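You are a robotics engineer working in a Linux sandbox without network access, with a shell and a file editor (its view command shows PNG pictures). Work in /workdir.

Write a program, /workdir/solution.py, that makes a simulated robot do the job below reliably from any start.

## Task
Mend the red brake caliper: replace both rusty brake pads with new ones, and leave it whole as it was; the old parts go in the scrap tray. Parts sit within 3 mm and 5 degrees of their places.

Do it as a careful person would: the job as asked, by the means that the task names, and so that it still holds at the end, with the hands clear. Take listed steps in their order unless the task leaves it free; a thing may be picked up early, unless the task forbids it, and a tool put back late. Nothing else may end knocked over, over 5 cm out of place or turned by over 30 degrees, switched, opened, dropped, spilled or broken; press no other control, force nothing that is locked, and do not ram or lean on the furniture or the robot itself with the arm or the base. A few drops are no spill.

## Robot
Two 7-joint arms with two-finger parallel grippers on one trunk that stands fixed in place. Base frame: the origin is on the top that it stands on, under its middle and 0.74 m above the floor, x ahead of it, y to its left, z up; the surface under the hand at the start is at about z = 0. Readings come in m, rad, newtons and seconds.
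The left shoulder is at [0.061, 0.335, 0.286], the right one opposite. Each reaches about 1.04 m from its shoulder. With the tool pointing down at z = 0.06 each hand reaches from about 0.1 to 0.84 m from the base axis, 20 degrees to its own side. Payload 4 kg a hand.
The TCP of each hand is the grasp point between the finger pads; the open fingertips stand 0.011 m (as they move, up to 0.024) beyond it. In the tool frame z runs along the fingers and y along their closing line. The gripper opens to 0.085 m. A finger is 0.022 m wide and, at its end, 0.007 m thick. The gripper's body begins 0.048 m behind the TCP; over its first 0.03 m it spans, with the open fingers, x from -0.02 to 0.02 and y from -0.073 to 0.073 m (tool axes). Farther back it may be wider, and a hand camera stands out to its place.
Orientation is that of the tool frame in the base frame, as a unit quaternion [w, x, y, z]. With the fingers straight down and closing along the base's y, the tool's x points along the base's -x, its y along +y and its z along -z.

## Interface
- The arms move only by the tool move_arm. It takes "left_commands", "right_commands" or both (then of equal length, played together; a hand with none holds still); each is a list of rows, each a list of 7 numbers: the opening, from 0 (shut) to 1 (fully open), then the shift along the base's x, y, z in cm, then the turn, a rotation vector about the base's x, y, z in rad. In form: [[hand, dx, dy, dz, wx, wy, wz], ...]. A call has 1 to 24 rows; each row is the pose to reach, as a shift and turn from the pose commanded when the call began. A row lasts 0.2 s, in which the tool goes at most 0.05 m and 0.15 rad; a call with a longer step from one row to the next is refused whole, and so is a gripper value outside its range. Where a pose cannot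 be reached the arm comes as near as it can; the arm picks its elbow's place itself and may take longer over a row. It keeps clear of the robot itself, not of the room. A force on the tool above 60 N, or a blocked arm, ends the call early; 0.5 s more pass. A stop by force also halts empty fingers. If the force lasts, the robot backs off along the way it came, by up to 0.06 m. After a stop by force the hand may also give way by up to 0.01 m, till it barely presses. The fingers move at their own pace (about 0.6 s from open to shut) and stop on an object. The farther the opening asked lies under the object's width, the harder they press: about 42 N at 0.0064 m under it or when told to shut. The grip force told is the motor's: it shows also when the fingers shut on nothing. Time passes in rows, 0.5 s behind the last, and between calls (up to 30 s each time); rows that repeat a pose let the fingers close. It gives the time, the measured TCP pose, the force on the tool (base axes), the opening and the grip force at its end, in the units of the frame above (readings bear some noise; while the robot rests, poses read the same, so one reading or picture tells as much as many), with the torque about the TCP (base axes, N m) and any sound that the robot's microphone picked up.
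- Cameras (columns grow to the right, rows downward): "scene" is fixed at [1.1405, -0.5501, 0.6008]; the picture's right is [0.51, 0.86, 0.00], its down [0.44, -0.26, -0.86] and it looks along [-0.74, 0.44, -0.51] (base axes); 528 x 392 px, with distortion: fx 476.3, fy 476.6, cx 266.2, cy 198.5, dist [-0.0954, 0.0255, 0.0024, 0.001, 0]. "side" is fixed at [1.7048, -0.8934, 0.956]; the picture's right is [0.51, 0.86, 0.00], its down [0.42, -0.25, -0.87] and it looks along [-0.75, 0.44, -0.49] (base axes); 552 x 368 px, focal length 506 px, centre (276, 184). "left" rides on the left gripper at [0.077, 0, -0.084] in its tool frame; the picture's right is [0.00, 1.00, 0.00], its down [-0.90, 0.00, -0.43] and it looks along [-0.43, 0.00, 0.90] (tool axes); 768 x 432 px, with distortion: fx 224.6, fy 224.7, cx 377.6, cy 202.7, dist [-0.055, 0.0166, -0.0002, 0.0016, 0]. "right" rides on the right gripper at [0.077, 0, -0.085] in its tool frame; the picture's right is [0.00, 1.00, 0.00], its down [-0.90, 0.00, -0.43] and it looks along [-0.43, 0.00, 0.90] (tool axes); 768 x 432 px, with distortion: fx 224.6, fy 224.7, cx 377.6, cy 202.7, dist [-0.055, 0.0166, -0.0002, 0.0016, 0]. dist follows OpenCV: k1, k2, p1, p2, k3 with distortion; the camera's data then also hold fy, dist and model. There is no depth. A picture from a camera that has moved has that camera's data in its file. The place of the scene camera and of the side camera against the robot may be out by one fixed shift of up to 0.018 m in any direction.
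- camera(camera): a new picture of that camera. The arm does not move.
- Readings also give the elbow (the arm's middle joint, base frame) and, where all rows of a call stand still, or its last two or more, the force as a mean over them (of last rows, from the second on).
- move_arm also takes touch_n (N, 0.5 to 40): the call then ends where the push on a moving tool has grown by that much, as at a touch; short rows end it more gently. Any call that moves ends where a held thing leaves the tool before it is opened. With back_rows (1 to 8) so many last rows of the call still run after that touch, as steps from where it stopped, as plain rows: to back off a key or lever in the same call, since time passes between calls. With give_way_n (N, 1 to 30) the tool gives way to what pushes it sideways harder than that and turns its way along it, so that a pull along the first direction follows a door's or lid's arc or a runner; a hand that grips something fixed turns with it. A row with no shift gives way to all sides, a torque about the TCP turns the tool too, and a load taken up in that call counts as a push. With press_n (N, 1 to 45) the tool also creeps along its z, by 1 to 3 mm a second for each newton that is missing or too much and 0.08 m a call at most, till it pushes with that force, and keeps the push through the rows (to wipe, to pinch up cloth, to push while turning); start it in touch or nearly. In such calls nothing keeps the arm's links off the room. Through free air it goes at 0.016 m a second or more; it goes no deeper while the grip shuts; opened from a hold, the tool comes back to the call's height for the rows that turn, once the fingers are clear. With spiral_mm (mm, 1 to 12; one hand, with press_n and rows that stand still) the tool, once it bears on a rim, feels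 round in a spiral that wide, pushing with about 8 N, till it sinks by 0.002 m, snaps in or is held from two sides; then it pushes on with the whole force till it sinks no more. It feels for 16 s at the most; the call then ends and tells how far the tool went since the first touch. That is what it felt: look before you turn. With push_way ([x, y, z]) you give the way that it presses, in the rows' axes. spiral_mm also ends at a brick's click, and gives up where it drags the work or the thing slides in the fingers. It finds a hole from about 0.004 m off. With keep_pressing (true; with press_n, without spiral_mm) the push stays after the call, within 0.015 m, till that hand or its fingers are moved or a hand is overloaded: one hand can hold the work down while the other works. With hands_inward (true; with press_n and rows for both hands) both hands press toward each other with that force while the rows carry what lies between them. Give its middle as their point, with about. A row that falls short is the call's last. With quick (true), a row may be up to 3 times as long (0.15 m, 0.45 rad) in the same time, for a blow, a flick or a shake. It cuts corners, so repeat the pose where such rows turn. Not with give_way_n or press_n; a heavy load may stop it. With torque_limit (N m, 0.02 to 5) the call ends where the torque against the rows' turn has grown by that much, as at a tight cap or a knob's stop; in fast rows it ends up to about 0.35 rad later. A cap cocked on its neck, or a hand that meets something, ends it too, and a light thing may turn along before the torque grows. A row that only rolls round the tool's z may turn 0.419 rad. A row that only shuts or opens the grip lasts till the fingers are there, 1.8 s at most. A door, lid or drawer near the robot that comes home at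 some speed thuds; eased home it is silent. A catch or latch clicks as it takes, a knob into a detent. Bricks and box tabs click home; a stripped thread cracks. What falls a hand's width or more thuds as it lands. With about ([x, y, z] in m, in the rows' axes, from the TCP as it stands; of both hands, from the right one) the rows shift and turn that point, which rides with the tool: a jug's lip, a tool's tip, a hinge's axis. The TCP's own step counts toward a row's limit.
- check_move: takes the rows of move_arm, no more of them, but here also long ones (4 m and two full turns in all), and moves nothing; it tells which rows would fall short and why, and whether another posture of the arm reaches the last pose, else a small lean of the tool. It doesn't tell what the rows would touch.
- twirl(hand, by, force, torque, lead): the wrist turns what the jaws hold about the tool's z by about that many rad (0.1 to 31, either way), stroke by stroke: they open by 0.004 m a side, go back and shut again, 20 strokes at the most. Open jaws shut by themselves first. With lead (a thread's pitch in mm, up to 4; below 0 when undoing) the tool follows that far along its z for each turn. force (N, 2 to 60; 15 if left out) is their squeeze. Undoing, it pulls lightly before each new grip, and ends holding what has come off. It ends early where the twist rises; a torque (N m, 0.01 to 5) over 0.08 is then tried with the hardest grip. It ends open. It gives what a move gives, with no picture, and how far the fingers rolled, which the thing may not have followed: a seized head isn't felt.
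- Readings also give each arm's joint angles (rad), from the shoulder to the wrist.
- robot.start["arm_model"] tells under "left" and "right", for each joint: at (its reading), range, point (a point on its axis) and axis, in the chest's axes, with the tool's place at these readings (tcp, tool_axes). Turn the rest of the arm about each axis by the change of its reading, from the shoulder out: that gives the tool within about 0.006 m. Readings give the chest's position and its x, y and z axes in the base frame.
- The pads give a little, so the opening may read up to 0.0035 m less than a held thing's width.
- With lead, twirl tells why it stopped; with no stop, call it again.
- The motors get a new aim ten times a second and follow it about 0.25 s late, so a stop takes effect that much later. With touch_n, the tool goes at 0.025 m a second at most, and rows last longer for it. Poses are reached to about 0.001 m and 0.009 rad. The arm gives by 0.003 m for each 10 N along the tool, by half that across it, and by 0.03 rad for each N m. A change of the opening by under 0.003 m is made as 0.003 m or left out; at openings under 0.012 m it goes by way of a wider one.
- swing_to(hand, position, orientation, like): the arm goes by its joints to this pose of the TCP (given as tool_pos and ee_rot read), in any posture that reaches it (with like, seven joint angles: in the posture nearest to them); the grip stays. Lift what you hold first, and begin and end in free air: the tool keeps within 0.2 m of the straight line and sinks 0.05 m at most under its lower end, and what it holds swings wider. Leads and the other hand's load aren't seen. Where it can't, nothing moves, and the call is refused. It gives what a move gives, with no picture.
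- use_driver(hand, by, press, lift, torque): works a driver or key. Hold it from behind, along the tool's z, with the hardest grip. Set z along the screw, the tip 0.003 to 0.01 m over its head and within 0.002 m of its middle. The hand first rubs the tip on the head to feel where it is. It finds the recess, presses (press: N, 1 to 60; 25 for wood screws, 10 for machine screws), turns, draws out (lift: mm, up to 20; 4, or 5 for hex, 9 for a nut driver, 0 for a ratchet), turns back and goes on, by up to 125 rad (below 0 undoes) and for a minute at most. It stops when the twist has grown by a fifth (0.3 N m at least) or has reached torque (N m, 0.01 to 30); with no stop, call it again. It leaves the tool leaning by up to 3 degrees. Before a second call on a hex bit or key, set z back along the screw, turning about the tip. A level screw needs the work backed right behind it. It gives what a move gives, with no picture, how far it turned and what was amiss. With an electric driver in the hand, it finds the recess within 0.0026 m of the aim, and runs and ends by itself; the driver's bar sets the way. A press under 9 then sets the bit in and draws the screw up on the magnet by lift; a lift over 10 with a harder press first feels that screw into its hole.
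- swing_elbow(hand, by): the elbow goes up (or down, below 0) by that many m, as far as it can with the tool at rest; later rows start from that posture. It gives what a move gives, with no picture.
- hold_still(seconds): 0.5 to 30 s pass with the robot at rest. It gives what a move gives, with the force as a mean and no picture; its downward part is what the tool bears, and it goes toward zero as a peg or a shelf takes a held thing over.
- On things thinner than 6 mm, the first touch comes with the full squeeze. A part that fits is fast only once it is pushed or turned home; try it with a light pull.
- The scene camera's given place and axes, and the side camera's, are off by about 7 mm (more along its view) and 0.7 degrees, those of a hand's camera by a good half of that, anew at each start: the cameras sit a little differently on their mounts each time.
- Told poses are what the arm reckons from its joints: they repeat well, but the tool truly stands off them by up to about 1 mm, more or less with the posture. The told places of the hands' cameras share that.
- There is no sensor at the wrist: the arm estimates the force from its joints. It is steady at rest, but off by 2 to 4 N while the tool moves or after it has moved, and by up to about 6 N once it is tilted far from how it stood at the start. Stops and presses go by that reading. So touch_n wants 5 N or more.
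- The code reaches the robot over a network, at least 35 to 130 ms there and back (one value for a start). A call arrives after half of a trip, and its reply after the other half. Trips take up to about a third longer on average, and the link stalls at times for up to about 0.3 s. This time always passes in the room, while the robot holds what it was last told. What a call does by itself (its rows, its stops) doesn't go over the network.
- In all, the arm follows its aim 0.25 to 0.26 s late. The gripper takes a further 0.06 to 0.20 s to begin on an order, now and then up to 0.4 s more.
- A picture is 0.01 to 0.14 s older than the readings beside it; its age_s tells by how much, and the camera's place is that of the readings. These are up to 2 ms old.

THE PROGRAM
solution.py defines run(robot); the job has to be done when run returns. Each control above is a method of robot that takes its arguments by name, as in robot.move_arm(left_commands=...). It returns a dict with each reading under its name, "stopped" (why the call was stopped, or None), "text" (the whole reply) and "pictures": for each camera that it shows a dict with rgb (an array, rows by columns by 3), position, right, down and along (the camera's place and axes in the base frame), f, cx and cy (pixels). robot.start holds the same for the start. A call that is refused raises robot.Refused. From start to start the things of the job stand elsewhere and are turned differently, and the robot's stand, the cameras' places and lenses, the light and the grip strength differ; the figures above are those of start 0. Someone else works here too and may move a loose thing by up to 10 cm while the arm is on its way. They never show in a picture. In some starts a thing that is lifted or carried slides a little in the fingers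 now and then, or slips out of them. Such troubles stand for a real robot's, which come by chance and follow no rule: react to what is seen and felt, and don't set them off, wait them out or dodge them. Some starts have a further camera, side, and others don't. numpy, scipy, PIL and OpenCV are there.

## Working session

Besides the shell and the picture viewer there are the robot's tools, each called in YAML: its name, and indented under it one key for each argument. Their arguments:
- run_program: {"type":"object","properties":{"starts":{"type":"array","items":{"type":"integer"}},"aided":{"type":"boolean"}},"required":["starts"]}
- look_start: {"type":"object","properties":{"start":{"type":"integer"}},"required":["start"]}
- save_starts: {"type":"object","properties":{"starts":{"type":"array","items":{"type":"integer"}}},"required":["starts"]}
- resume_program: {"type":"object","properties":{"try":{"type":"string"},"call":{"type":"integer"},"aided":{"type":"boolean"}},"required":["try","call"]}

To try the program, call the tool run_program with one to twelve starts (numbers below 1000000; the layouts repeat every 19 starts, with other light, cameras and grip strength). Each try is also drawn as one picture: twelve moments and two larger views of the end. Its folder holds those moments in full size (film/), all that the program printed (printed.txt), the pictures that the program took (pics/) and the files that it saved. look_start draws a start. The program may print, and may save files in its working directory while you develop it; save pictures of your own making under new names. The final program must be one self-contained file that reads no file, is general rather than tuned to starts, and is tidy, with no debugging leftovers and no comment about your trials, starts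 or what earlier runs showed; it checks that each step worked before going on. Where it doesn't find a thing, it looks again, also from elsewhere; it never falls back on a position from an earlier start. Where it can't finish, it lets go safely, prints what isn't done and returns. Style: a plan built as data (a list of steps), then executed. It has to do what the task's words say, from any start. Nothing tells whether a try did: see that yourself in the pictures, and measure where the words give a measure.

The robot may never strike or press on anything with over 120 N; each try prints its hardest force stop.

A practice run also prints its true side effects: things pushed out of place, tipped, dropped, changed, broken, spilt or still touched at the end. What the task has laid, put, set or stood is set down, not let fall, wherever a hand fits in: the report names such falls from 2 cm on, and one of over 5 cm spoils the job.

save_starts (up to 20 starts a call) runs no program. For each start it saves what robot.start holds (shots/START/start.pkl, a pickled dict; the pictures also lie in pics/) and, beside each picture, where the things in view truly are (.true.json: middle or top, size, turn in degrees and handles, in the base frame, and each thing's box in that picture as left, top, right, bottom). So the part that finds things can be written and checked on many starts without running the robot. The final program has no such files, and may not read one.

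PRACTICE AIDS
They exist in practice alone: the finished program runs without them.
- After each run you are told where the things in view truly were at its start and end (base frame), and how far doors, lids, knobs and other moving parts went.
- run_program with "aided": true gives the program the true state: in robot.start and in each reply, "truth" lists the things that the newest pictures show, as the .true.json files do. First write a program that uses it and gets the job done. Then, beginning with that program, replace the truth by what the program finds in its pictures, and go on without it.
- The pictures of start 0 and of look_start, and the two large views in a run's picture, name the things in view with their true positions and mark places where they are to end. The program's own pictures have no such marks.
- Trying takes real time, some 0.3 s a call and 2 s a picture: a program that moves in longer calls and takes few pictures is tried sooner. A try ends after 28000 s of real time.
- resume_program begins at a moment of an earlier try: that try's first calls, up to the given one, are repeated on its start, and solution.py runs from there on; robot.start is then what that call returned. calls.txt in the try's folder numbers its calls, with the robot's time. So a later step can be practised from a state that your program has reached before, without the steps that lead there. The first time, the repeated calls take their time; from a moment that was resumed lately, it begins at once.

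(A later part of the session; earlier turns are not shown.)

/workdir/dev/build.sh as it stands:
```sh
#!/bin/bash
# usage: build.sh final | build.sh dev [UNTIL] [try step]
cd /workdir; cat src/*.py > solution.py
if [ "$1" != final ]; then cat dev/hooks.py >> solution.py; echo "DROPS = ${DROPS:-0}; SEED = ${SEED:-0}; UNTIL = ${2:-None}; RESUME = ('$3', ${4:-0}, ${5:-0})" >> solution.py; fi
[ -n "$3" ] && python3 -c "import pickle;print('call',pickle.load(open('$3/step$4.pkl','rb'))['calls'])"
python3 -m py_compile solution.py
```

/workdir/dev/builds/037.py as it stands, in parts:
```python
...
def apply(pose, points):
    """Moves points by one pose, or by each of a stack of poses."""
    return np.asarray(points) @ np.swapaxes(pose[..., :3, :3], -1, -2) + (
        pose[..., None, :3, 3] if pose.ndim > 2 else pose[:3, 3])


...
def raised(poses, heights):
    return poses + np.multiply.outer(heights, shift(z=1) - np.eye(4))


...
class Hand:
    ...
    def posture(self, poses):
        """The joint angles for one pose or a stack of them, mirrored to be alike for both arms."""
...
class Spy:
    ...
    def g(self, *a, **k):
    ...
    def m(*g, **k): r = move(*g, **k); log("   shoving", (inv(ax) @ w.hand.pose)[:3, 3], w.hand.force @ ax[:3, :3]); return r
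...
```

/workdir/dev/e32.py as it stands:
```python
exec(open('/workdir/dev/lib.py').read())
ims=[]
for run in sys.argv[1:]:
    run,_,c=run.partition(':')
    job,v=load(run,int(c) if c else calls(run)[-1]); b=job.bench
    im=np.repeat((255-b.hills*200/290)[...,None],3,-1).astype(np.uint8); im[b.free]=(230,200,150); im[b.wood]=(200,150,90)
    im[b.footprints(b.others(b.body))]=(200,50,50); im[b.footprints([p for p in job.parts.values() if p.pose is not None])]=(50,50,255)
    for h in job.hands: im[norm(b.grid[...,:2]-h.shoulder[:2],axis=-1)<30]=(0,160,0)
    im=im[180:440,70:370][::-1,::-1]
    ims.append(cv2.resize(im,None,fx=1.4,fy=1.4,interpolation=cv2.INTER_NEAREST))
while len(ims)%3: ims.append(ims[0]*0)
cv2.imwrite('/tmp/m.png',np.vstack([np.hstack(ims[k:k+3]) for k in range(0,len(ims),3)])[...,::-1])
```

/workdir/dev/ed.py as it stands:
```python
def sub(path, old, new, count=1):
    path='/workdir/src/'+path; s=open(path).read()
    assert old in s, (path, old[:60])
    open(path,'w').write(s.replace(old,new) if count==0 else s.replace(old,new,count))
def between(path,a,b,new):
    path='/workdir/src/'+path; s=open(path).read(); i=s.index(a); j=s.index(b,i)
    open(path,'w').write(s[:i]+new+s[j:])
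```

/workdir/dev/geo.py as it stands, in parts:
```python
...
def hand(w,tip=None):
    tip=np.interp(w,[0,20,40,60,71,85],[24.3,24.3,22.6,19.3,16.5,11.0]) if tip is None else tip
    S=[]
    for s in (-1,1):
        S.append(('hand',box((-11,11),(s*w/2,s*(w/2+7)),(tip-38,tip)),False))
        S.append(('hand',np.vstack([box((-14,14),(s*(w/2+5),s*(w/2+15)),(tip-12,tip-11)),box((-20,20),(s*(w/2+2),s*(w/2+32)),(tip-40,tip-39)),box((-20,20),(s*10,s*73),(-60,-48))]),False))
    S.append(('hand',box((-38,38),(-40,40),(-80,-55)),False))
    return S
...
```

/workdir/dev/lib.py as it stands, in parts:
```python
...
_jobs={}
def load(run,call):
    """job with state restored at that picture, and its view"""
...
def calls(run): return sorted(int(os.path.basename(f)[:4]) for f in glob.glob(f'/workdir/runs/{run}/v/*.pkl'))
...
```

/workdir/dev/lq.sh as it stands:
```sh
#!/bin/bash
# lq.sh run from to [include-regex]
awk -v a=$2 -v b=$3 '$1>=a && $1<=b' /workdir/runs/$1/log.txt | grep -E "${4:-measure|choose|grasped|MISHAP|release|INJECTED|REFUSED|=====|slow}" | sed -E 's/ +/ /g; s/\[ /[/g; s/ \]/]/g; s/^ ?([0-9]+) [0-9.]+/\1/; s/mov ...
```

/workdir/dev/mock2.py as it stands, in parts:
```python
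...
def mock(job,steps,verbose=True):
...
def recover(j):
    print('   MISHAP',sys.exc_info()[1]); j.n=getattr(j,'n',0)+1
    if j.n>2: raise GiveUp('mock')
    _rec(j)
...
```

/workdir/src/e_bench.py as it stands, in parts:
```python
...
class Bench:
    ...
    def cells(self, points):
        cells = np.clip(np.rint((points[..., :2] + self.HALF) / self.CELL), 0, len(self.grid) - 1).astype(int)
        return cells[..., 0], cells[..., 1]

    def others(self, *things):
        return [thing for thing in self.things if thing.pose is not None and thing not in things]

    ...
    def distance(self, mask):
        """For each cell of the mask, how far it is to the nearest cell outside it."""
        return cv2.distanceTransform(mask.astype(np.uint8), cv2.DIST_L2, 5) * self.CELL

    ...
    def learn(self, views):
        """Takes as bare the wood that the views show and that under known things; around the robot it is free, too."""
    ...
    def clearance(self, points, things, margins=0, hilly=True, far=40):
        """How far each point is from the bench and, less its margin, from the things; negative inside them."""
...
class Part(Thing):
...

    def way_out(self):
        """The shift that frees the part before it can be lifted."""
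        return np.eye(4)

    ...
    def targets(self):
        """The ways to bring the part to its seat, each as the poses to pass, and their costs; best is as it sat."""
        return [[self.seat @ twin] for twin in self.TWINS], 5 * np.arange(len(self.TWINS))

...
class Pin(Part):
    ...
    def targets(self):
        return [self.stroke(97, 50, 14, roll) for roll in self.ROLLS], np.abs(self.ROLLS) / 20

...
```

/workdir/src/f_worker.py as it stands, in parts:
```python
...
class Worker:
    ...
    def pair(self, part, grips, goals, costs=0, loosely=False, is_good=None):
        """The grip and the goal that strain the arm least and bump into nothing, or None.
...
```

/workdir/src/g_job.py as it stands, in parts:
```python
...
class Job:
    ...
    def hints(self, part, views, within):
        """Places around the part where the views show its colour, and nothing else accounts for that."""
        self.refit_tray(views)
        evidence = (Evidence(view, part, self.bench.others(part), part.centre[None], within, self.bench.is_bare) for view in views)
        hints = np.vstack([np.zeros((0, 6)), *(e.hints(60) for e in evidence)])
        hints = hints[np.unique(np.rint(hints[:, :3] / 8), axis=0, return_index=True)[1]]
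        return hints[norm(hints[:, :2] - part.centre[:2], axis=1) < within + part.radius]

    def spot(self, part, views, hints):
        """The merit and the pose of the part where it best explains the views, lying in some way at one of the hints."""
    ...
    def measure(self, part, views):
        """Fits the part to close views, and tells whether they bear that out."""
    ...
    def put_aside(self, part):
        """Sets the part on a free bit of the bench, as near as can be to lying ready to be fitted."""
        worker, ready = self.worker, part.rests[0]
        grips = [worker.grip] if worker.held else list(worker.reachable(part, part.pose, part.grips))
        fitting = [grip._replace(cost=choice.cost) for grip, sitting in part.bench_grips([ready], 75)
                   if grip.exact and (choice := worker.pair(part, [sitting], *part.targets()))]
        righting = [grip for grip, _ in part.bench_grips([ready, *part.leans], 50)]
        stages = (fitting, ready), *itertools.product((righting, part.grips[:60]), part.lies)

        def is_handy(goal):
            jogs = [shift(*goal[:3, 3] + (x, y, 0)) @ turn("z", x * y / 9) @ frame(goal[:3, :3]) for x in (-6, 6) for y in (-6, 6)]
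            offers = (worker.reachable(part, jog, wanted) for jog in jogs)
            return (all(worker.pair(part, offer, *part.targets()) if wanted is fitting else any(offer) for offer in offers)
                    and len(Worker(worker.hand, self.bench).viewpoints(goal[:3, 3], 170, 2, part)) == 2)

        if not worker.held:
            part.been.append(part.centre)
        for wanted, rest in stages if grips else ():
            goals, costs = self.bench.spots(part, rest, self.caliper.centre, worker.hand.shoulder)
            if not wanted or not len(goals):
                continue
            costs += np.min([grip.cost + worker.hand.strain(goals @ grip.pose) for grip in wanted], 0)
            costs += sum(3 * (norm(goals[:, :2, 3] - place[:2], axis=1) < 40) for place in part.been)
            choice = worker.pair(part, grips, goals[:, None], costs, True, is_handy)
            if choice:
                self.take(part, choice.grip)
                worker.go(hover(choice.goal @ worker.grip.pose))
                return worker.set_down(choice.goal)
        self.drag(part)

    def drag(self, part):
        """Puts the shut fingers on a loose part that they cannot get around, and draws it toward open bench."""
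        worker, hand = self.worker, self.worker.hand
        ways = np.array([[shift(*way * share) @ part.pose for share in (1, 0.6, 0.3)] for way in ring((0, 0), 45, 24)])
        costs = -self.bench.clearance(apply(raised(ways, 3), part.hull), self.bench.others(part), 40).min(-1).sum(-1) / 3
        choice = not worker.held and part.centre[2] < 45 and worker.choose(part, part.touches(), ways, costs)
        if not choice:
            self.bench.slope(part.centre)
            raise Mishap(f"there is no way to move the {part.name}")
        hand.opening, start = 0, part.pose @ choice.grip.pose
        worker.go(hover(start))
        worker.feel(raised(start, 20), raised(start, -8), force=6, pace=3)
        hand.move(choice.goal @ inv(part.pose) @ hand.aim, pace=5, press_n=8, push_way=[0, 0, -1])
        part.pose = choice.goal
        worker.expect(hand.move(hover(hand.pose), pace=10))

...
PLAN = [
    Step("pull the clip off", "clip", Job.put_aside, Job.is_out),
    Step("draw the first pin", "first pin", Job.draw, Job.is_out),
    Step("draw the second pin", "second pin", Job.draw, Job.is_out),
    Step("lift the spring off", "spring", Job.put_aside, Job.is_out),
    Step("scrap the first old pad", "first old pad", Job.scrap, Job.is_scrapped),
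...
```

View /tmp/m.png

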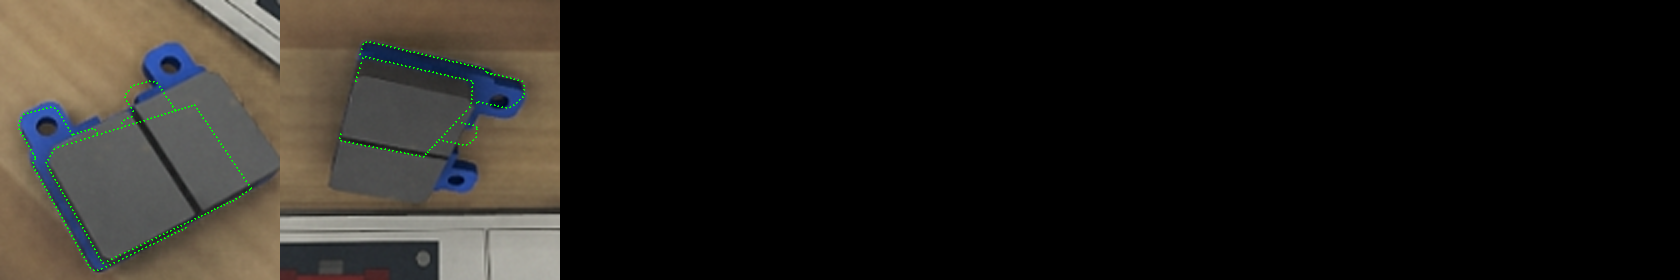

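```bash
cd /workdir && cat > /tmp/ed2.py <<'E'
exec(open('/workdir/dev/ed.py').read())
sub('g_job.py','''        costs = -self.bench.clearance(apply(raised(ways, 3), part.hull), self.bench.others(part), 40).min(-1).sum(-1) / 3
''','''        room = self.bench.clearance(apply(raised(ways, 3), part.hull), self.bench.others(part), 40).min(-1).sum(-1)
        ends = apply(ways[:, 0], part.middle[None])[:, 0]
        openness = np.minimum(self.bench.distance(self.bench.bare)[self.bench.cells(ends)], 130)
        costs = np.abs(norm(ends[:, :2] - hand.shoulder[:2], axis=1) - 450) / 25 - room / 3 - openness / 12
''')
E
python3 /tmp/ed2.py
sed -i 's/if j.n>2: raise/if j.n>3: raise/' dev/mock2.py
cat > /tmp/t.py <<'E'
exec(open('/workdir/dev/lib.py').read())
run='037_start195'
V={c:load(run,c)[1] for c in (368,370,372,376,380,384,387,390,394,398)}
job=load(run,359)[0]; p=job.parts['first new pad']; exp=p.pose; job.worker.held=None
for wide,close in (((368,370,372),(376,380)),((384,387,390),(394,398))):
    vs=[V[c] for c in wide]; job.bench.learn(vs); p.pose=exp
    m,p.pose=job.spot(p,vs,job.hints(p,vs,170)); print(m,p.centre)
    print(job.measure(p,[V[c] for c in close]),p.centre)
E
python3 /tmp/t.py 2>&1 | tail; timeout 500 python3 dev/mock2.py "037_start199:first new pad:6:440,442,444,446" "037_start189:clip:11:855,858" 2>&1 | grep -v none | cut -c1-150 | head -24
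```

```text
-3.7823463351672553 [567.94 -17.19 -15.8 ]
False [556.1   24.22  -7.03]
1.3423408602138966 [555.75  23.77   7.58]
True [555.84  23.89   7.53]
<sys>:0: UserWarning: Gimbal lock detected. Setting third angle to zero since it is not possible to uniquely determine all angles.
## 037_start199:first new pad:6:440,442,444,446 True [539.1  28.8   7.6] err None ypr [90.8 90.   0. ]
fit the first new pad
   grip [-21.3  40.7  54.6] w 0 c 3.6 z [ 0.6 -0.  -0.8] goal [496.1 -15.3  15.1] z [ 0.6 -0.  -0.8] strain 0.0 2.9s
      UNREACHABLE [532.7 -19.1 334.8] [-0.8  0.2  0.   2.   1.5  0.4 -3.1]
      UNREACHABLE [480.9 -10.7 277.1] [-1.   0.3  0.   2.   1.1  0.6  3.1]
   grip [-27.   24.1  54.4] w 0 c 1.7 z [-0. -0. -1.] goal [452.6  -3.7  15.1] z [-0. -0. -1.] strain 0.0 2.9s
   grip [-3.  0. 34.] w 76 c 1.5 z [ 0. -0. -1.] goal [277.  17.  15.] z [-0. -0. -1.] strain 0.0 1.3s
   grip [-4.9  0.  38.9] w 76 c 2.5 z [-0.5 -0.5 -0.7] goal [307.2  81.9   0. ] z [-0.7 -0.2 -0.7] strain 0.0 0.5s
   grip [ 7.5  0.  57. ] w 15 c 0.0 z [ 0.  0. -1.] goal [503.9 134.5  40. ] z [ 0. -0. -1.] strain 0.0 0.0s
cpu 15 187 first_new_pad 488.0 118.0
## 037_start189:clip:11:855,858 True [876.7  10.2   3.1] err [-0.3  0.2  0.1] ypr [-143.1   90.     0. ]
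snap the clip on
   grip [-22.4 -17.5   3.6] w 0 c 2.1 z [ 0.5 -0.3 -0.8] goal [833.3  21.9   3.1] z [ 0.5 -0.3 -0.8] strain 0.0 0.3s
   grip [-26.5 -10.7   0.7] w 0 c 1.2 z [ 0.3 -0.2 -0.9] goal [788.3  21.9   3.1] z [ 0.3 -0.2 -0.9] strain 0.0 0.6s
   grip [-26.5 -11.4  -4. ] w 0 c 1.2 z [ 0.2 -0.3 -0.9] goal [743.3  21.9   3.1] z [ 0.2 -0.3 -0.9] strain 0.0 0.8s
   grip [-26.5 -10.7   0.7] w 0 c 1.2 z [ 0.3 -0.2 -0.9] goal [788.3  21.9   3.1] z [ 0.3 -0.2 -0.9] strain 0.0 0.9s
   grip [-26.5 -11.4  -4. ] w 0 c 1.2 z [ 0.2 -0.3 -0.9] goal [743.3  21.9   3.1] z [ 0.2 -0.3 -0.9] strain 0.0 0.8s
   grip [-26.5 -10.7   0.7] w 0 c 1.2 z [ 0.3 -0.2 -0.9] goal [788.3  21.9   3.1] z [ 0.3 -0.2 -0.9] strain 0.0 0.9s
   grip [-26.5 -11.4  -4. ] w 0 c 1.2 z [ 0.2 -0.3 -0.9] goal [743.3  21.9   3.1] z [ 0.2 -0.3 -0.9] strain 0.0 0.8s
   grip [-26.5 -10.7   0.7] w 0 c 1.2 z [ 0.3 -0.2 -0.9] goal [788.3  21.9   3.1] z [ 0.3 -0.2 -0.9] strain 0.0 0.9s
   grip [-26.5 -11.4  -4. ] w 0 c 1.2 z [ 0.2 -0.3 -0.9] goal [743.3  21.9   3.1] z [ 0.2 -0.3 -0.9] strain 0.0 0.8s
   grip [-26.5 -10.7   0.7] w 0 c 1.2 z [ 0.3 -0.2 -0.9] goal [788.3  21.9   3.1] z [ 0.3 -0.2 -0.9] strain 0.0 0.9s
   grip [-26.5 -11.4  -4. ] w 0 c 1.2 z [ 0.2 -0.3 -0.9] goal [743.3  21.9   3.1] z [ 0.2 -0.3 -0.9] strain 0.0 0.8s
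```

```bash
cd /workdir && cat > /tmp/ed2.py <<'E'
exec(open('/workdir/dev/ed.py').read())
sub('g_job.py','''        costs = np.abs(norm(ends[:, :2] - hand.shoulder[:2], axis=1) - 450) / 25 - room / 3 - openness / 12
''','''        costs = np.abs(norm(ends[:, :2] - hand.shoulder[:2], axis=1) - 450) / 25 - room / 3 - openness / 12 + part.visits(ends)
''')
sub('g_job.py','''            costs += sum(3 * (norm(goals[:, :2, 3] - place[:2], axis=1) < 40) for place in part.been)
            choice = worker.pair(part, grips, goals[:, None], costs, True, is_handy)''','''            choice = worker.pair(part, grips, goals[:, None], costs + part.visits(goals[:, :3, 3]), True, is_handy)''')
sub('e_bench.py','''    def way_out(self):
        """The shift''','''    def visits(self, places):
        """A cost for each place, by how often the part has had to be moved on from there."""
        return sum(3 * (norm(places[:, :2] - been[:2], axis=1) < 40) for been in self.been)

    def way_out(self):
        """The shift''')
E
python3 /tmp/ed2.py; timeout 500 python3 dev/mock2.py "037_start189:clip:11:855,858" 2>&1 | grep -v none | cut -c1-130 | head -14; cat dev/mockall.sh
```

```text
<sys>:0: UserWarning: Gimbal lock detected. Setting third angle to zero since it is not possible to uniquely determine all angles.
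## 037_start189:clip:11:855,858 True [876.7  10.2   3.1] err [-0.3  0.2  0.1] ypr [-143.1   90.     0. ]
snap the clip on
   grip [-22.4 -17.5   3.6] w 0 c 2.1 z [ 0.5 -0.3 -0.8] goal [833.3  21.9   3.1] z [ 0.5 -0.3 -0.8] strain 0.0 0.3s
   grip [-26.5 -10.7   0.7] w 0 c 1.2 z [ 0.3 -0.2 -0.9] goal [788.3  21.9   3.1] z [ 0.3 -0.2 -0.9] strain 0.0 0.5s
   grip [-26.5 -11.4  -4. ] w 0 c 1.2 z [ 0.2 -0.3 -0.9] goal [743.3  21.9   3.1] z [ 0.2 -0.3 -0.9] strain 0.0 0.8s
   grip [-26.5 -10.7   0.7] w 0 c 1.2 z [ 0.3 -0.2 -0.9] goal [765.8 -17.1   3.1] z [ 0.3 -0.2 -0.9] strain 0.0 0.9s
   grip [-26.5 -10.7   0.7] w 0 c 1.2 z [ 0.3 -0.2 -0.9] goal [788.3 -56.1   3.1] z [ 0.3 -0.2 -0.9] strain 0.0 0.7s
   grip [-26.5 -10.7   0.7] w 0 c 1.2 z [ 0.3 -0.2 -0.9] goal [810.8 -17.1   3.1] z [ 0.3 -0.2 -0.9] strain 0.0 0.5s
   grip [-26.5 -10.7   0.7] w 0 c 1.2 z [ 0.3 -0.2 -0.9] goal [788.3  21.9   3.1] z [ 0.3 -0.2 -0.9] strain 0.0 0.6s
   grip [-26.5 -11.4  -4. ] w 0 c 1.2 z [ 0.2 -0.3 -0.9] goal [743.3  21.9   3.1] z [ 0.2 -0.3 -0.9] strain 0.0 0.8s
   grip [-26.5  -9.6  -8.5] w 0 c 1.2 z [-0.  -0.3 -0.9] goal [699.8  33.5   3.1] z [-0.  -0.3 -0.9] strain 0.0 0.9s
   grip [-23.   0.   8.] w 20 c 2.0 z [ 0.  0. -1.] goal [360. 100.   3.] z [ 0.  0. -1.] strain 0.0 0.5s
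   grip [-25.2   0.   16. ] w 20 c 2.5 z [-0.  -0.4 -0.9] goal [840. 280.   3.] z [ 0.4 -0.  -0.9] strain 0.0 19.0s
#!/bin/bash
cd /workdir
(timeout 560 python3 -u dev/mock2.py 028_start133 027_start115 027_start116 026_start3 027_start118 026_start5 028_start139 027_start121 026_start8 > /tmp/a.txt 2>&1 & timeout 560 python3 -u dev/mock2.py 026_start9 026_start10 028_start144 027_start126 027_start127 028_start147 026_start15 027_start130 027_start132 > /tmp/b.txt 2>&1; wait)
cat /tmp/a.txt /tmp/b.txt | awk '/^##/{printf "\n%s ",$3} /^[a-z]/{step=$0} /^pull the clip/{getline; if($1=="none"){printf "NONE "; getline}; sub(/.*goal/,""); sub(/ z .*strain/,""); printf "%s",$0} /none|UNREACH|mast|GIVE|views|Error|MISHAP/{printf " | %s: %s %s",substr(step,length(step)-13),$1,substr($2,1,5)} /w 20/&&step~/snap/{printf " | clip c %s",$(NF-17)=="c"?$(NF-16):substr($0,index($0," c ")+3,3)} /^cpu/{printf " | %s",$0}' | sed -E 's/ +/ /g' | cut -c1-260; echo
```

```bash
cd /workdir && dev/mockall.sh
```

```text
0 [ 660. -220. 3.] 0.0 3.1s | first new pad: none 0s | clip c 0.0 | cpu 39 225 clip 620.0 -240.0
1 [ 440. -580. 3.] 0.0 2.1s | second new pad: none 0s | clip c 0.0 | cpu 36 377 second_new_pad 416.0 -20.0
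2 [ 760. -240. 3.] 0.0 2.7s | first new pad: none 0s | clip c 0.0 | cpu 27 218 clip 697.0 -155.0
3 [ 640. -280. 3.] 0.0 3.9s | first new pad: none 0s | clip c 0.3 | cpu 34 231 clip 601.0 -232.0
4 [760. 40. 3.] 0.0 3.9s | clip c 0.0 | cpu 27 370 clip 572.0 89.0
5 [ 940. -220. 3.] 0.0 7.7s | clip c 0.0 | cpu 33 260 clip 873.0 -164.0
6 [840. 280. 3.] 0.0 3.4s | second new pad: none 0s | clip c 0.8 | cpu 31 231 clip 797.0 160.0
7 [ 640. -260. 3.] 0.0 3.6s | first new pad: none 0s | clip c 0.4 | cpu 26 232 clip 596.0 -207.0
8 [260. -80. 3.] 0.0 2.4s | second new pad: none 0s | clip c 0.8 | cpu 35 239 clip 569.0 121.0
9 [340. 80. 3.] 0.6 3.7s | second new pad: none 0s | clip c 2.5 | cpu 40 288 clip 483.0 79.0
10 [ 660. -260. 3.] 0.0 2.4s | first new pad: none 0s | clip c 0.1 | cpu 30 230 clip 604.0 -203.0
11 [ 660. -280. 3.] 0.0 3.2s | first new pad: none 0s | clip c 0.1 | cpu 28 229 clip 607.0 -228.0
12 [700. 260. 3.] 0.0 2.8s | second new pad: none 0s | clip c 0.8 | cpu 33 249 clip 673.0 250.0
13 [ 660. -260. 3.] 0.0 2.9s | first new pad: none 0s | clip c 0.1 | cpu 29 269 first_new_pad 361.0 -81.0
14 [760. -20. 3.] 0.0 4.0s | first new pad: none 0s | first new pad: mast/hill -19.8 | first new pad: mast/hill -38.3 | clip c 0.0 | cpu 25 299 clip 756.0 -114.0
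15 [ 500. -480. 3.] 0.0 2.3s | second new pad: none 0s | clip c 0.0 | cpu 35 391 clip 473.0 33.0
16 [800. 260. 3.] 0.0 8.8s | second new pad: none 0s | clip c 0.8 | cpu 33 239 clip 771.0 233.0
18 [680. 300. 3.] 0.0 3.0s | second new pad: none 0s | clip c 0.9 | cpu 36 254 clip 640.0 200.0
```

```bash
cd /workdir && sed -n '/028_start147/,/^cpu/p' /tmp/b.txt | sed -n '/fit the first/,/fit the second/p' | cut -c1-170; python3 dev/e32.py 028_start147:45 2>&1 | tail -1; ls runs/028_start147/v | head -14 | tr '\n' ' '
```

```text
fit the first new pad
   none 0s
   grip [ 7.5  3.5 56.6] w 15 c 0.9 z [-0.  -0.2 -1. ] goal [313.5 -83.8   0. ] z [ 0.1 -0.2 -1. ] strain 0.0 1.0s
      mast/hill -19.88328357794245 [318.2 -76.9  56.6]
      mast/hill -38.30766857488493 [315.6 -72.4 126.1]
   grip [ 7.5 -0.  57. ] w 15 c 0.0 z [ 0. -0. -1.] goal [ 495.3 -134.9   40. ] z [ 0. -0. -1.] strain 0.0 0.0s
fit the second new pad
FileNotFoundError: [Errno 2] No such file or directory: '/workdir/runs/028_start147/v/0045.pkl'
0008.pkl 0011.pkl 0014.pkl 0017.pkl 0019.pkl 0021.pkl 0023.pkl 0026.pkl 0028.pkl 0049.pkl 0051.pkl 0055.pkl 0057.pkl 0089.pkl 
```

```bash
cd /workdir && dev/build.sh dev 8 runs/037_start198 7
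```

```text
call 389
```

resume_program:
  try: "037_start198"
  call: 389
  aided: true

```text
start 198: the program ran to its end; ended at 937 s after 59 calls; force stops 0; side effects: none; picture: runs/038_start198/film.png
truly, at the start (base frame, m): new brake pad middle [0.802, 0.155, 0.036], turned 180.0 degrees; new brake pad middle [0.738, 0.155, 0.036], turned 180.0 degrees; cross spring middle [0.53, 0.135, 0.095], turned 180.0 degrees; pad pin middle [0.528, 0.162, 0.096], turned 88.0 degrees; pad pin middle [0.528, 0.108, 0.096], turned 88.0 degrees; pin clip middle [0.571, 0.135, 0.106], turned 180.0 degrees; rusty brake pad middle [0.552, 0.135, 0.072], turned 180.0 degrees; rusty brake pad middle [0.508, 0.135, 0.072], turned 0.0 degrees; scrap top [0.292, 0.253, 0.004], turned -170.0 degrees; leaflet middle [0.605, -0.166, 0.133], turned -166.0 degrees; scrap tray middle [0.292, 0.253, 0.015], turned -170.0 degrees
truly, at the end (base frame, m): new brake pad middle [0.549, 0.135, 0.072], turned 180.0 degrees; new brake pad middle [0.511, 0.136, 0.072], turned 0.0 degrees; cross spring middle [0.281, 0.099, 0.012], turned -105.0 degrees; pad pin middle [0.381, 0.102, 0.004], turned 173.0 degrees; pad pin middle [0.66, 0.2, 0.004], turned 172.0 degrees; pin clip middle [0.262, -0.099, 0.003], turned -105.0 degrees; rusty brake pad middle [0.242, 0.257, 0.008], turned 158.0 degrees; rusty brake pad middle [0.323, 0.249, 0.008], turned -22.0 degrees; scrap top [0.292, 0.253, 0.004], turned -170.0 degrees; scrap tray middle [0.292, 0.253, 0.015], turned -170.0 degrees; leaflet middle [0.605, -0.166, 0.133], turned -166.0 degrees
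Both pads are replaced and the caliper is whole again.
```

```bash
cd /workdir && W=150 dev/lq.sh 038_start198 419 470 'measure|MISHAP|release|felt' | head; cat > /tmp/t.py <<'E'
import sys; sys.argv=sys.argv[:1]
exec(open('/workdir/dev/mock2.py').read())
# a part that is held over its seat has to be set aside
for run,ks in (('037_start198',(7,)),('030_start160',(6,8,9,11))):
  for k in ks:
    if not os.path.exists(f'/workdir/runs/{run}'): run=sorted(glob.glob('/workdir/runs/030_*'))[0].split('/')[-1]
    d=pickle.load(open(f'/workdir/runs/{run}/step{k}.pkl','rb')); _jobs.clear(); job,v=load(run,[c for c in calls(run) if c>d['calls']][1]); w=job.worker; p=job.parts[PLAN[k].part]
    ch=w.pair(p,[g for g in p.grips if g.exact],*p.targets()); w.held,w.grip=p,ch.grip._replace(exact=False,cost=0); p.pose=raised(ch.goal,70); w.hand.aim=w.hand.pose=p.pose@w.grip.pose; w.hand.angles=w.hand.posture(w.hand.aim); w.hand.width=w.grip.width
    w.is_holding=lambda:True; print('##',run); mock(job,[PLAN[k]])
E
python3 /tmp/t.py 2>&1 | cut -c1-150 | head -40
```

```text
420 measure new pad True [560 280 32] ypr [-89 0. -0.] err [-0.9 -0.7 0.5] ty -90 tilt 0
439 felt new pad [-0.4 0.1 8.6] 8
440 felt new pad [-0.4 0. 8.5] 18
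441 release new pad [548 134 81] ypr [-180 -0.4 -0.3] seat [-0.1 -0.3 8.7] [-1.9 0.8 -1.5]
447 measure new pad True [547 134 72] ypr [-180 0. 0.] seat [0. 0. 0.] err [-1.1 -0.2 0.5] ty 180 tilt 0
## 037_start198
fit the second new pad
   grip [ 7.5 -0.  57. ] w 15 c 0.0 z [ 0. -0. -1.] goal [560.  272.5   0. ] z [-0.  0. -1.] strain 0.0 0.4s
   grip [ 7.5  0.  57. ] w 15 c 0.0 z [-0.  0. -1.] goal [555.4 134.8  40. ] z [ 0. -0. -1.] strain 0.0 0.0s
cpu 1 187 second_new_pad 558.0 190.0
## 030_start170
fit the first new pad
   grip [ 7.5 -0.  57. ] w 15 c 0.0 z [-0.  0. -1.] goal [652.5 140.    0. ] z [ 0.  0. -1.] strain 0.0 0.3s
   grip [ 7.5  0.  57. ] w 15 c 0.0 z [ 0.  0. -1.] goal [503.9 135.8  40. ] z [-0.  0. -1.] strain 0.0 0.0s
cpu 1 189 first_new_pad 537.0 134.0
## 030_start170
put the spring back
   grip [-0.  0. 34.] w 14 c 0.0 z [-0. -0. -1.] goal [300.  60.   0.] z [-0.  0. -1.] strain 0.0 0.3s
   grip [ 0.  0. 34.] w 14 c 0.0 z [-0. -0. -1.] goal [529.9 135.9  84. ] z [-0. -0. -1.] strain 0.0 0.0s
cpu 1 188 spring 530.0 136.0
## 030_start170
push the first pin home
   grip [ 3.  0. 17.] w 6 c 0.0 z [-0. -0. -1.] goal [380.1 140.2   4.4] z [ 0.  0. -1.] strain 0.0 0.4s
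   grip [ 3.2  0.  22. ] w 6 c 0.2 z [ 0.  0. -1.] goal [430.8 163.2  96. ] z [-0. -0. -1.] strain 0.0 0.1s
   grip [68.  2. 15.] w 0 c 0.2 z [-0. -0. -1.] goal [481.8 163.3  96. ] z [-0. -0. -1.] strain 0.0 0.0s
cpu 1 183 first_pin 428.0 163.0
## 030_start170
snap the clip on
   grip [ 9.5 -0.  24.5] w 20 c 0.0 z [ 0.5  0.  -0.9] goal [680. 300.   3.] z [ 0.9  0.  -0.5] strain 0.0 2.1s
   grip [18.5  0.  25.9] w 20 c 0.9 z [ 0.9 -0.  -0.3] goal [570.9 136.  106. ] z [ 0.3  0.  -0.9] strain 0.0 0.0s
cpu 3 254 clip 641.0 200.0
```

```bash
cd /workdir && cat > dev/lint.py <<'E'
import ast,re,glob,collections
src=''.join(open(f).read() for f in sorted(glob.glob('/workdir/src/*.py'))); t=ast.parse(src)
words=collections.Counter(n.id if isinstance(n,ast.Name) else n.attr for n in ast.walk(t) if isinstance(n,(ast.Name,ast.Attribute)) and isinstance(n.ctx,ast.Load))
for n in ast.walk(t):
    if isinstance(n,(ast.FunctionDef,ast.ClassDef)) and not words[n.name] and not n.name.startswith('__'): print('unused def',n.name)
    if isinstance(n,ast.Attribute) and isinstance(n.ctx,ast.Store) and not words[n.attr]: print('unused attr',n.attr)
    if isinstance(n,ast.alias) and not words[n.asname or n.name]: print('unused import',n.name)
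    if isinstance(n,ast.Name) and isinstance(n.ctx,ast.Store) and not words[n.id] and n.id!='_': print('unused name',n.id)
    if isinstance(n,ast.FunctionDef):
        loads={m.id for m in ast.walk(n) if isinstance(m,ast.Name) and isinstance(m.ctx,ast.Load)}
        st={m.id for m in ast.walk(n) if isinstance(m,ast.Name) and isinstance(m.ctx,ast.Store)}|{a.arg for a in n.args.args}
        for s in st-loads-{'_','self'}: print('unused local',n.name,s)
for f in sorted(glob.glob('/workdir/src/*.py')):
    for k,l in enumerate(open(f)):
        if len(l)>121: print(f[13:14],k+1,l.rstrip())
E
python3 dev/lint.py
```

```text
unused def run
b 63             solids += [Solid("red", prism(0, (s * 26.4, s * 38.9), [*ring((t * PIN_Y, PIN_Z), 8.2), (t * 16, 69), (t * 38, 69)])),
c 107                           ways[edge, ::-1] * [1, -1] / np.diff(marks)[edge, None], np.full(len(edge), solid.colour, "U8")))
c 175         results.append((refine(thing, views, others, frame(axes, thing.centre), spread, reaches=reaches)[0], thing.pose))
c 213         weights = np.maximum(np.minimum(cv2.blur(self.surprise, (2, 2)), self.surprise) - 0.15, 0).ravel().astype(float) ** 2
c 214         cells = np.searchsorted(np.cumsum(weights), weights.sum() * np.arange(0.5, count) / count) if weights.any() else []
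c 228         cells = np.rint((seen[..., :2] / depth[..., None] * self.view.focal + self.view.centre - self.low) / self.stride)
d 67         shunned = sum(np.maximum(1.5 - norm((poses - trouble) * [2, 2, 2, 0.015], axis=(-2, -1)), 0) for trouble in self.troubles)
d 93             rows = [[self.opening / self.WIDE, *(gap(self.aim, pose) / [10, 10, 10, 1, 1, 1]).tolist()] for pose in part]
d 126         poses = [shift(*wrist) @ nudge([0, 0, 0, *bend * share]) @ shift(*-wrist) @ self.pose for share in (0.2, 0.4, 0.6, 0.8)]
d 133             self.note(self.robot.swing_to(hand=self.side, position=(goal[:3, 3] / 1000).tolist(), orientation=[w, x, y, z],
e 99             near = np.flatnonzero(np.all((local > thing.corners.min(0) - far) & (local < thing.corners.max(0) + far), 1))
e 102         return np.minimum(room.reshape(points.shape[:-1]) - margins, points[..., 2] - hilly * self.hills[self.cells(points)])
e 226         grips += [Grip(reach_for((width / 2, side * y, z), turn("x", -side * lean), yaw, depth), width, width + 11, 3, cost, False)
e 227                   for y, z, width, depth, cost, leans in ((22, 28, thickness, 12, 2, (45, 90, 135)), (27, 57, 5, 18, 3, range(-45, 91, 22)),
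e 241                  for lean, cost in ((30, 0), (20, 0.8), (45, 0.4), (0, 1), (65, 2), (90, 2), (120, 2)) for yaw in (0, 180)]
e 242         grips += [Grip(reach_for((0, 0, -8), turn("y", -lean), yaw, 12), 72, 82, 12, 3, False) for lean in range(0, 181, 30) for yaw in (0, 180)]
e 244                   for y, z, width, leans in ((0, 9, 6, range(-60, 61, 30)), (-27, -7, 2, range(30, 181, 30))) for lean in leans for yaw in (90, -90)]
e 253         grips = [Grip(reach_for((0, 0, 16), turn("z", yaw) @ turn("y", lean), 0, 18), 14, 26, 3, abs(lean) / 20 + yaw / 180, abs(lean) < 30)
e 255         grips += [Grip(reach_for((0, 0, 8), turn("y", lean), yaw, 12), 71, 83, 5, 2.5, False) for lean in range(0, 181, 15) for yaw in (0, 180)]
e 256         grips += [Grip(reach_for((0, 24, 7.5), turn("x", lean), yaw, 17), 16, 28, 3, 3.5, False) for lean in range(-210, 31, 30) for yaw in (90, -90)]
e 271         grips = [grip._replace(cost=grip.cost + cost, rise=7) for station, cost in ((3, 0), (14, 0.6)) for grip in self.grips_at(station, 6, (0,))]
e 272         grips += [grip._replace(cost=grip.cost / 2 + 1.5 + abs(station - 15) / 30, opening=width + 8, rise=7, exact=False)
e 319         return norm(pose[:3, 3] - self.pose[:3, 3]) < millimetres and pose[:3, 0] @ self.pose[:3, 0] > np.cos(np.radians(degrees))
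e 338     wrist = [Solid("hand", box((35, 100), both(25), (-112, -68))), Solid("hand", lathe(2, (0, 0), (-80, 42), (-140, 50), (-330, 50))),
f 55             tight = tight[self.room(raised(path[tight], lifts[tight]), self.hand.width, self.bench.body, load=True) < 14]
f 129         cameras = np.array([shift(*target) @ turn("z", azimuth) @ turn("y", elevation + 90) @ turn("z", 90) @ shift(z=-distance)
g 36         loaded = Thing("rack", rack_shape() + [solid.moved(slot) for slot in RACK_SLOTS for solid in pad_shape("blue", 15)])
g 39         slots = sorted((self.rack.pose @ slot for slot in RACK_SLOTS), key=lambda slot: norm(slot[:3, 3] - self.worker.hand.shoulder))
g 77                 Thing("trial", self.caliper.solids, start), list(map(copy, views)), [], start, 8 * FLAT, LENS_PLAY, (8, 6, 4, 3))[0])
g 83         fit, move = refine(self.caliper, views, self.bench.others(self.caliper), self.caliper.pose, 8 * FLAT, LENS_PLAY, reaches)
g 119                 guesses = [shift(x, y) @ before @ turn("z", yaw) for x, y in itertools.product(range(-140, 141, 20), repeat=2)
g 121                 search(tray, views, self.bench.others(tray, *contents), guesses, np.eye(3), 8 * FLAT, self.bench.is_bare)
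g 165         evidence = (Evidence(view, part, self.bench.others(part), part.centre[None], within, self.bench.is_bare) for view in views)
g 171         """The merit and the pose of the part where it best explains the views, lying in some way at one of the hints."""
g 187             merit, out = best_fit(part, views, others, starts, ALONG + SLACK, axes, (3, 2, 2)) + 2 * gain, part.stand_out()
g 267             jogs = [shift(*goal[:3, 3] + (x, y, 0)) @ turn("z", x * y / 9) @ frame(goal[:3, :3]) for x in (-6, 6) for y in (-6, 6)]
g 269             return (all(worker.pair(part, offer, *part.targets()) if wanted is fitting else any(offer) for offer in offers)
g 293         costs = np.abs(norm(ends[:, :2] - hand.shoulder[:2], axis=1) - 450) / 25 - room / 3 - openness / 12 + part.visits(ends)
g 313             crowding = sum(max(0, 80 - norm(apply(self.tray.pose, (x, y, 5)) - other.centre)) for other in self.in_tray())
g 328         choice = (not worker.held or worker.grip.exact) and worker.choose(part, [grip for grip in part.grips if grip.exact], *part.targets())
g 391         """Starts the pin in its hole; one that is in it is pushed on, or twisted if it is askew or pushing did not do."""
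```

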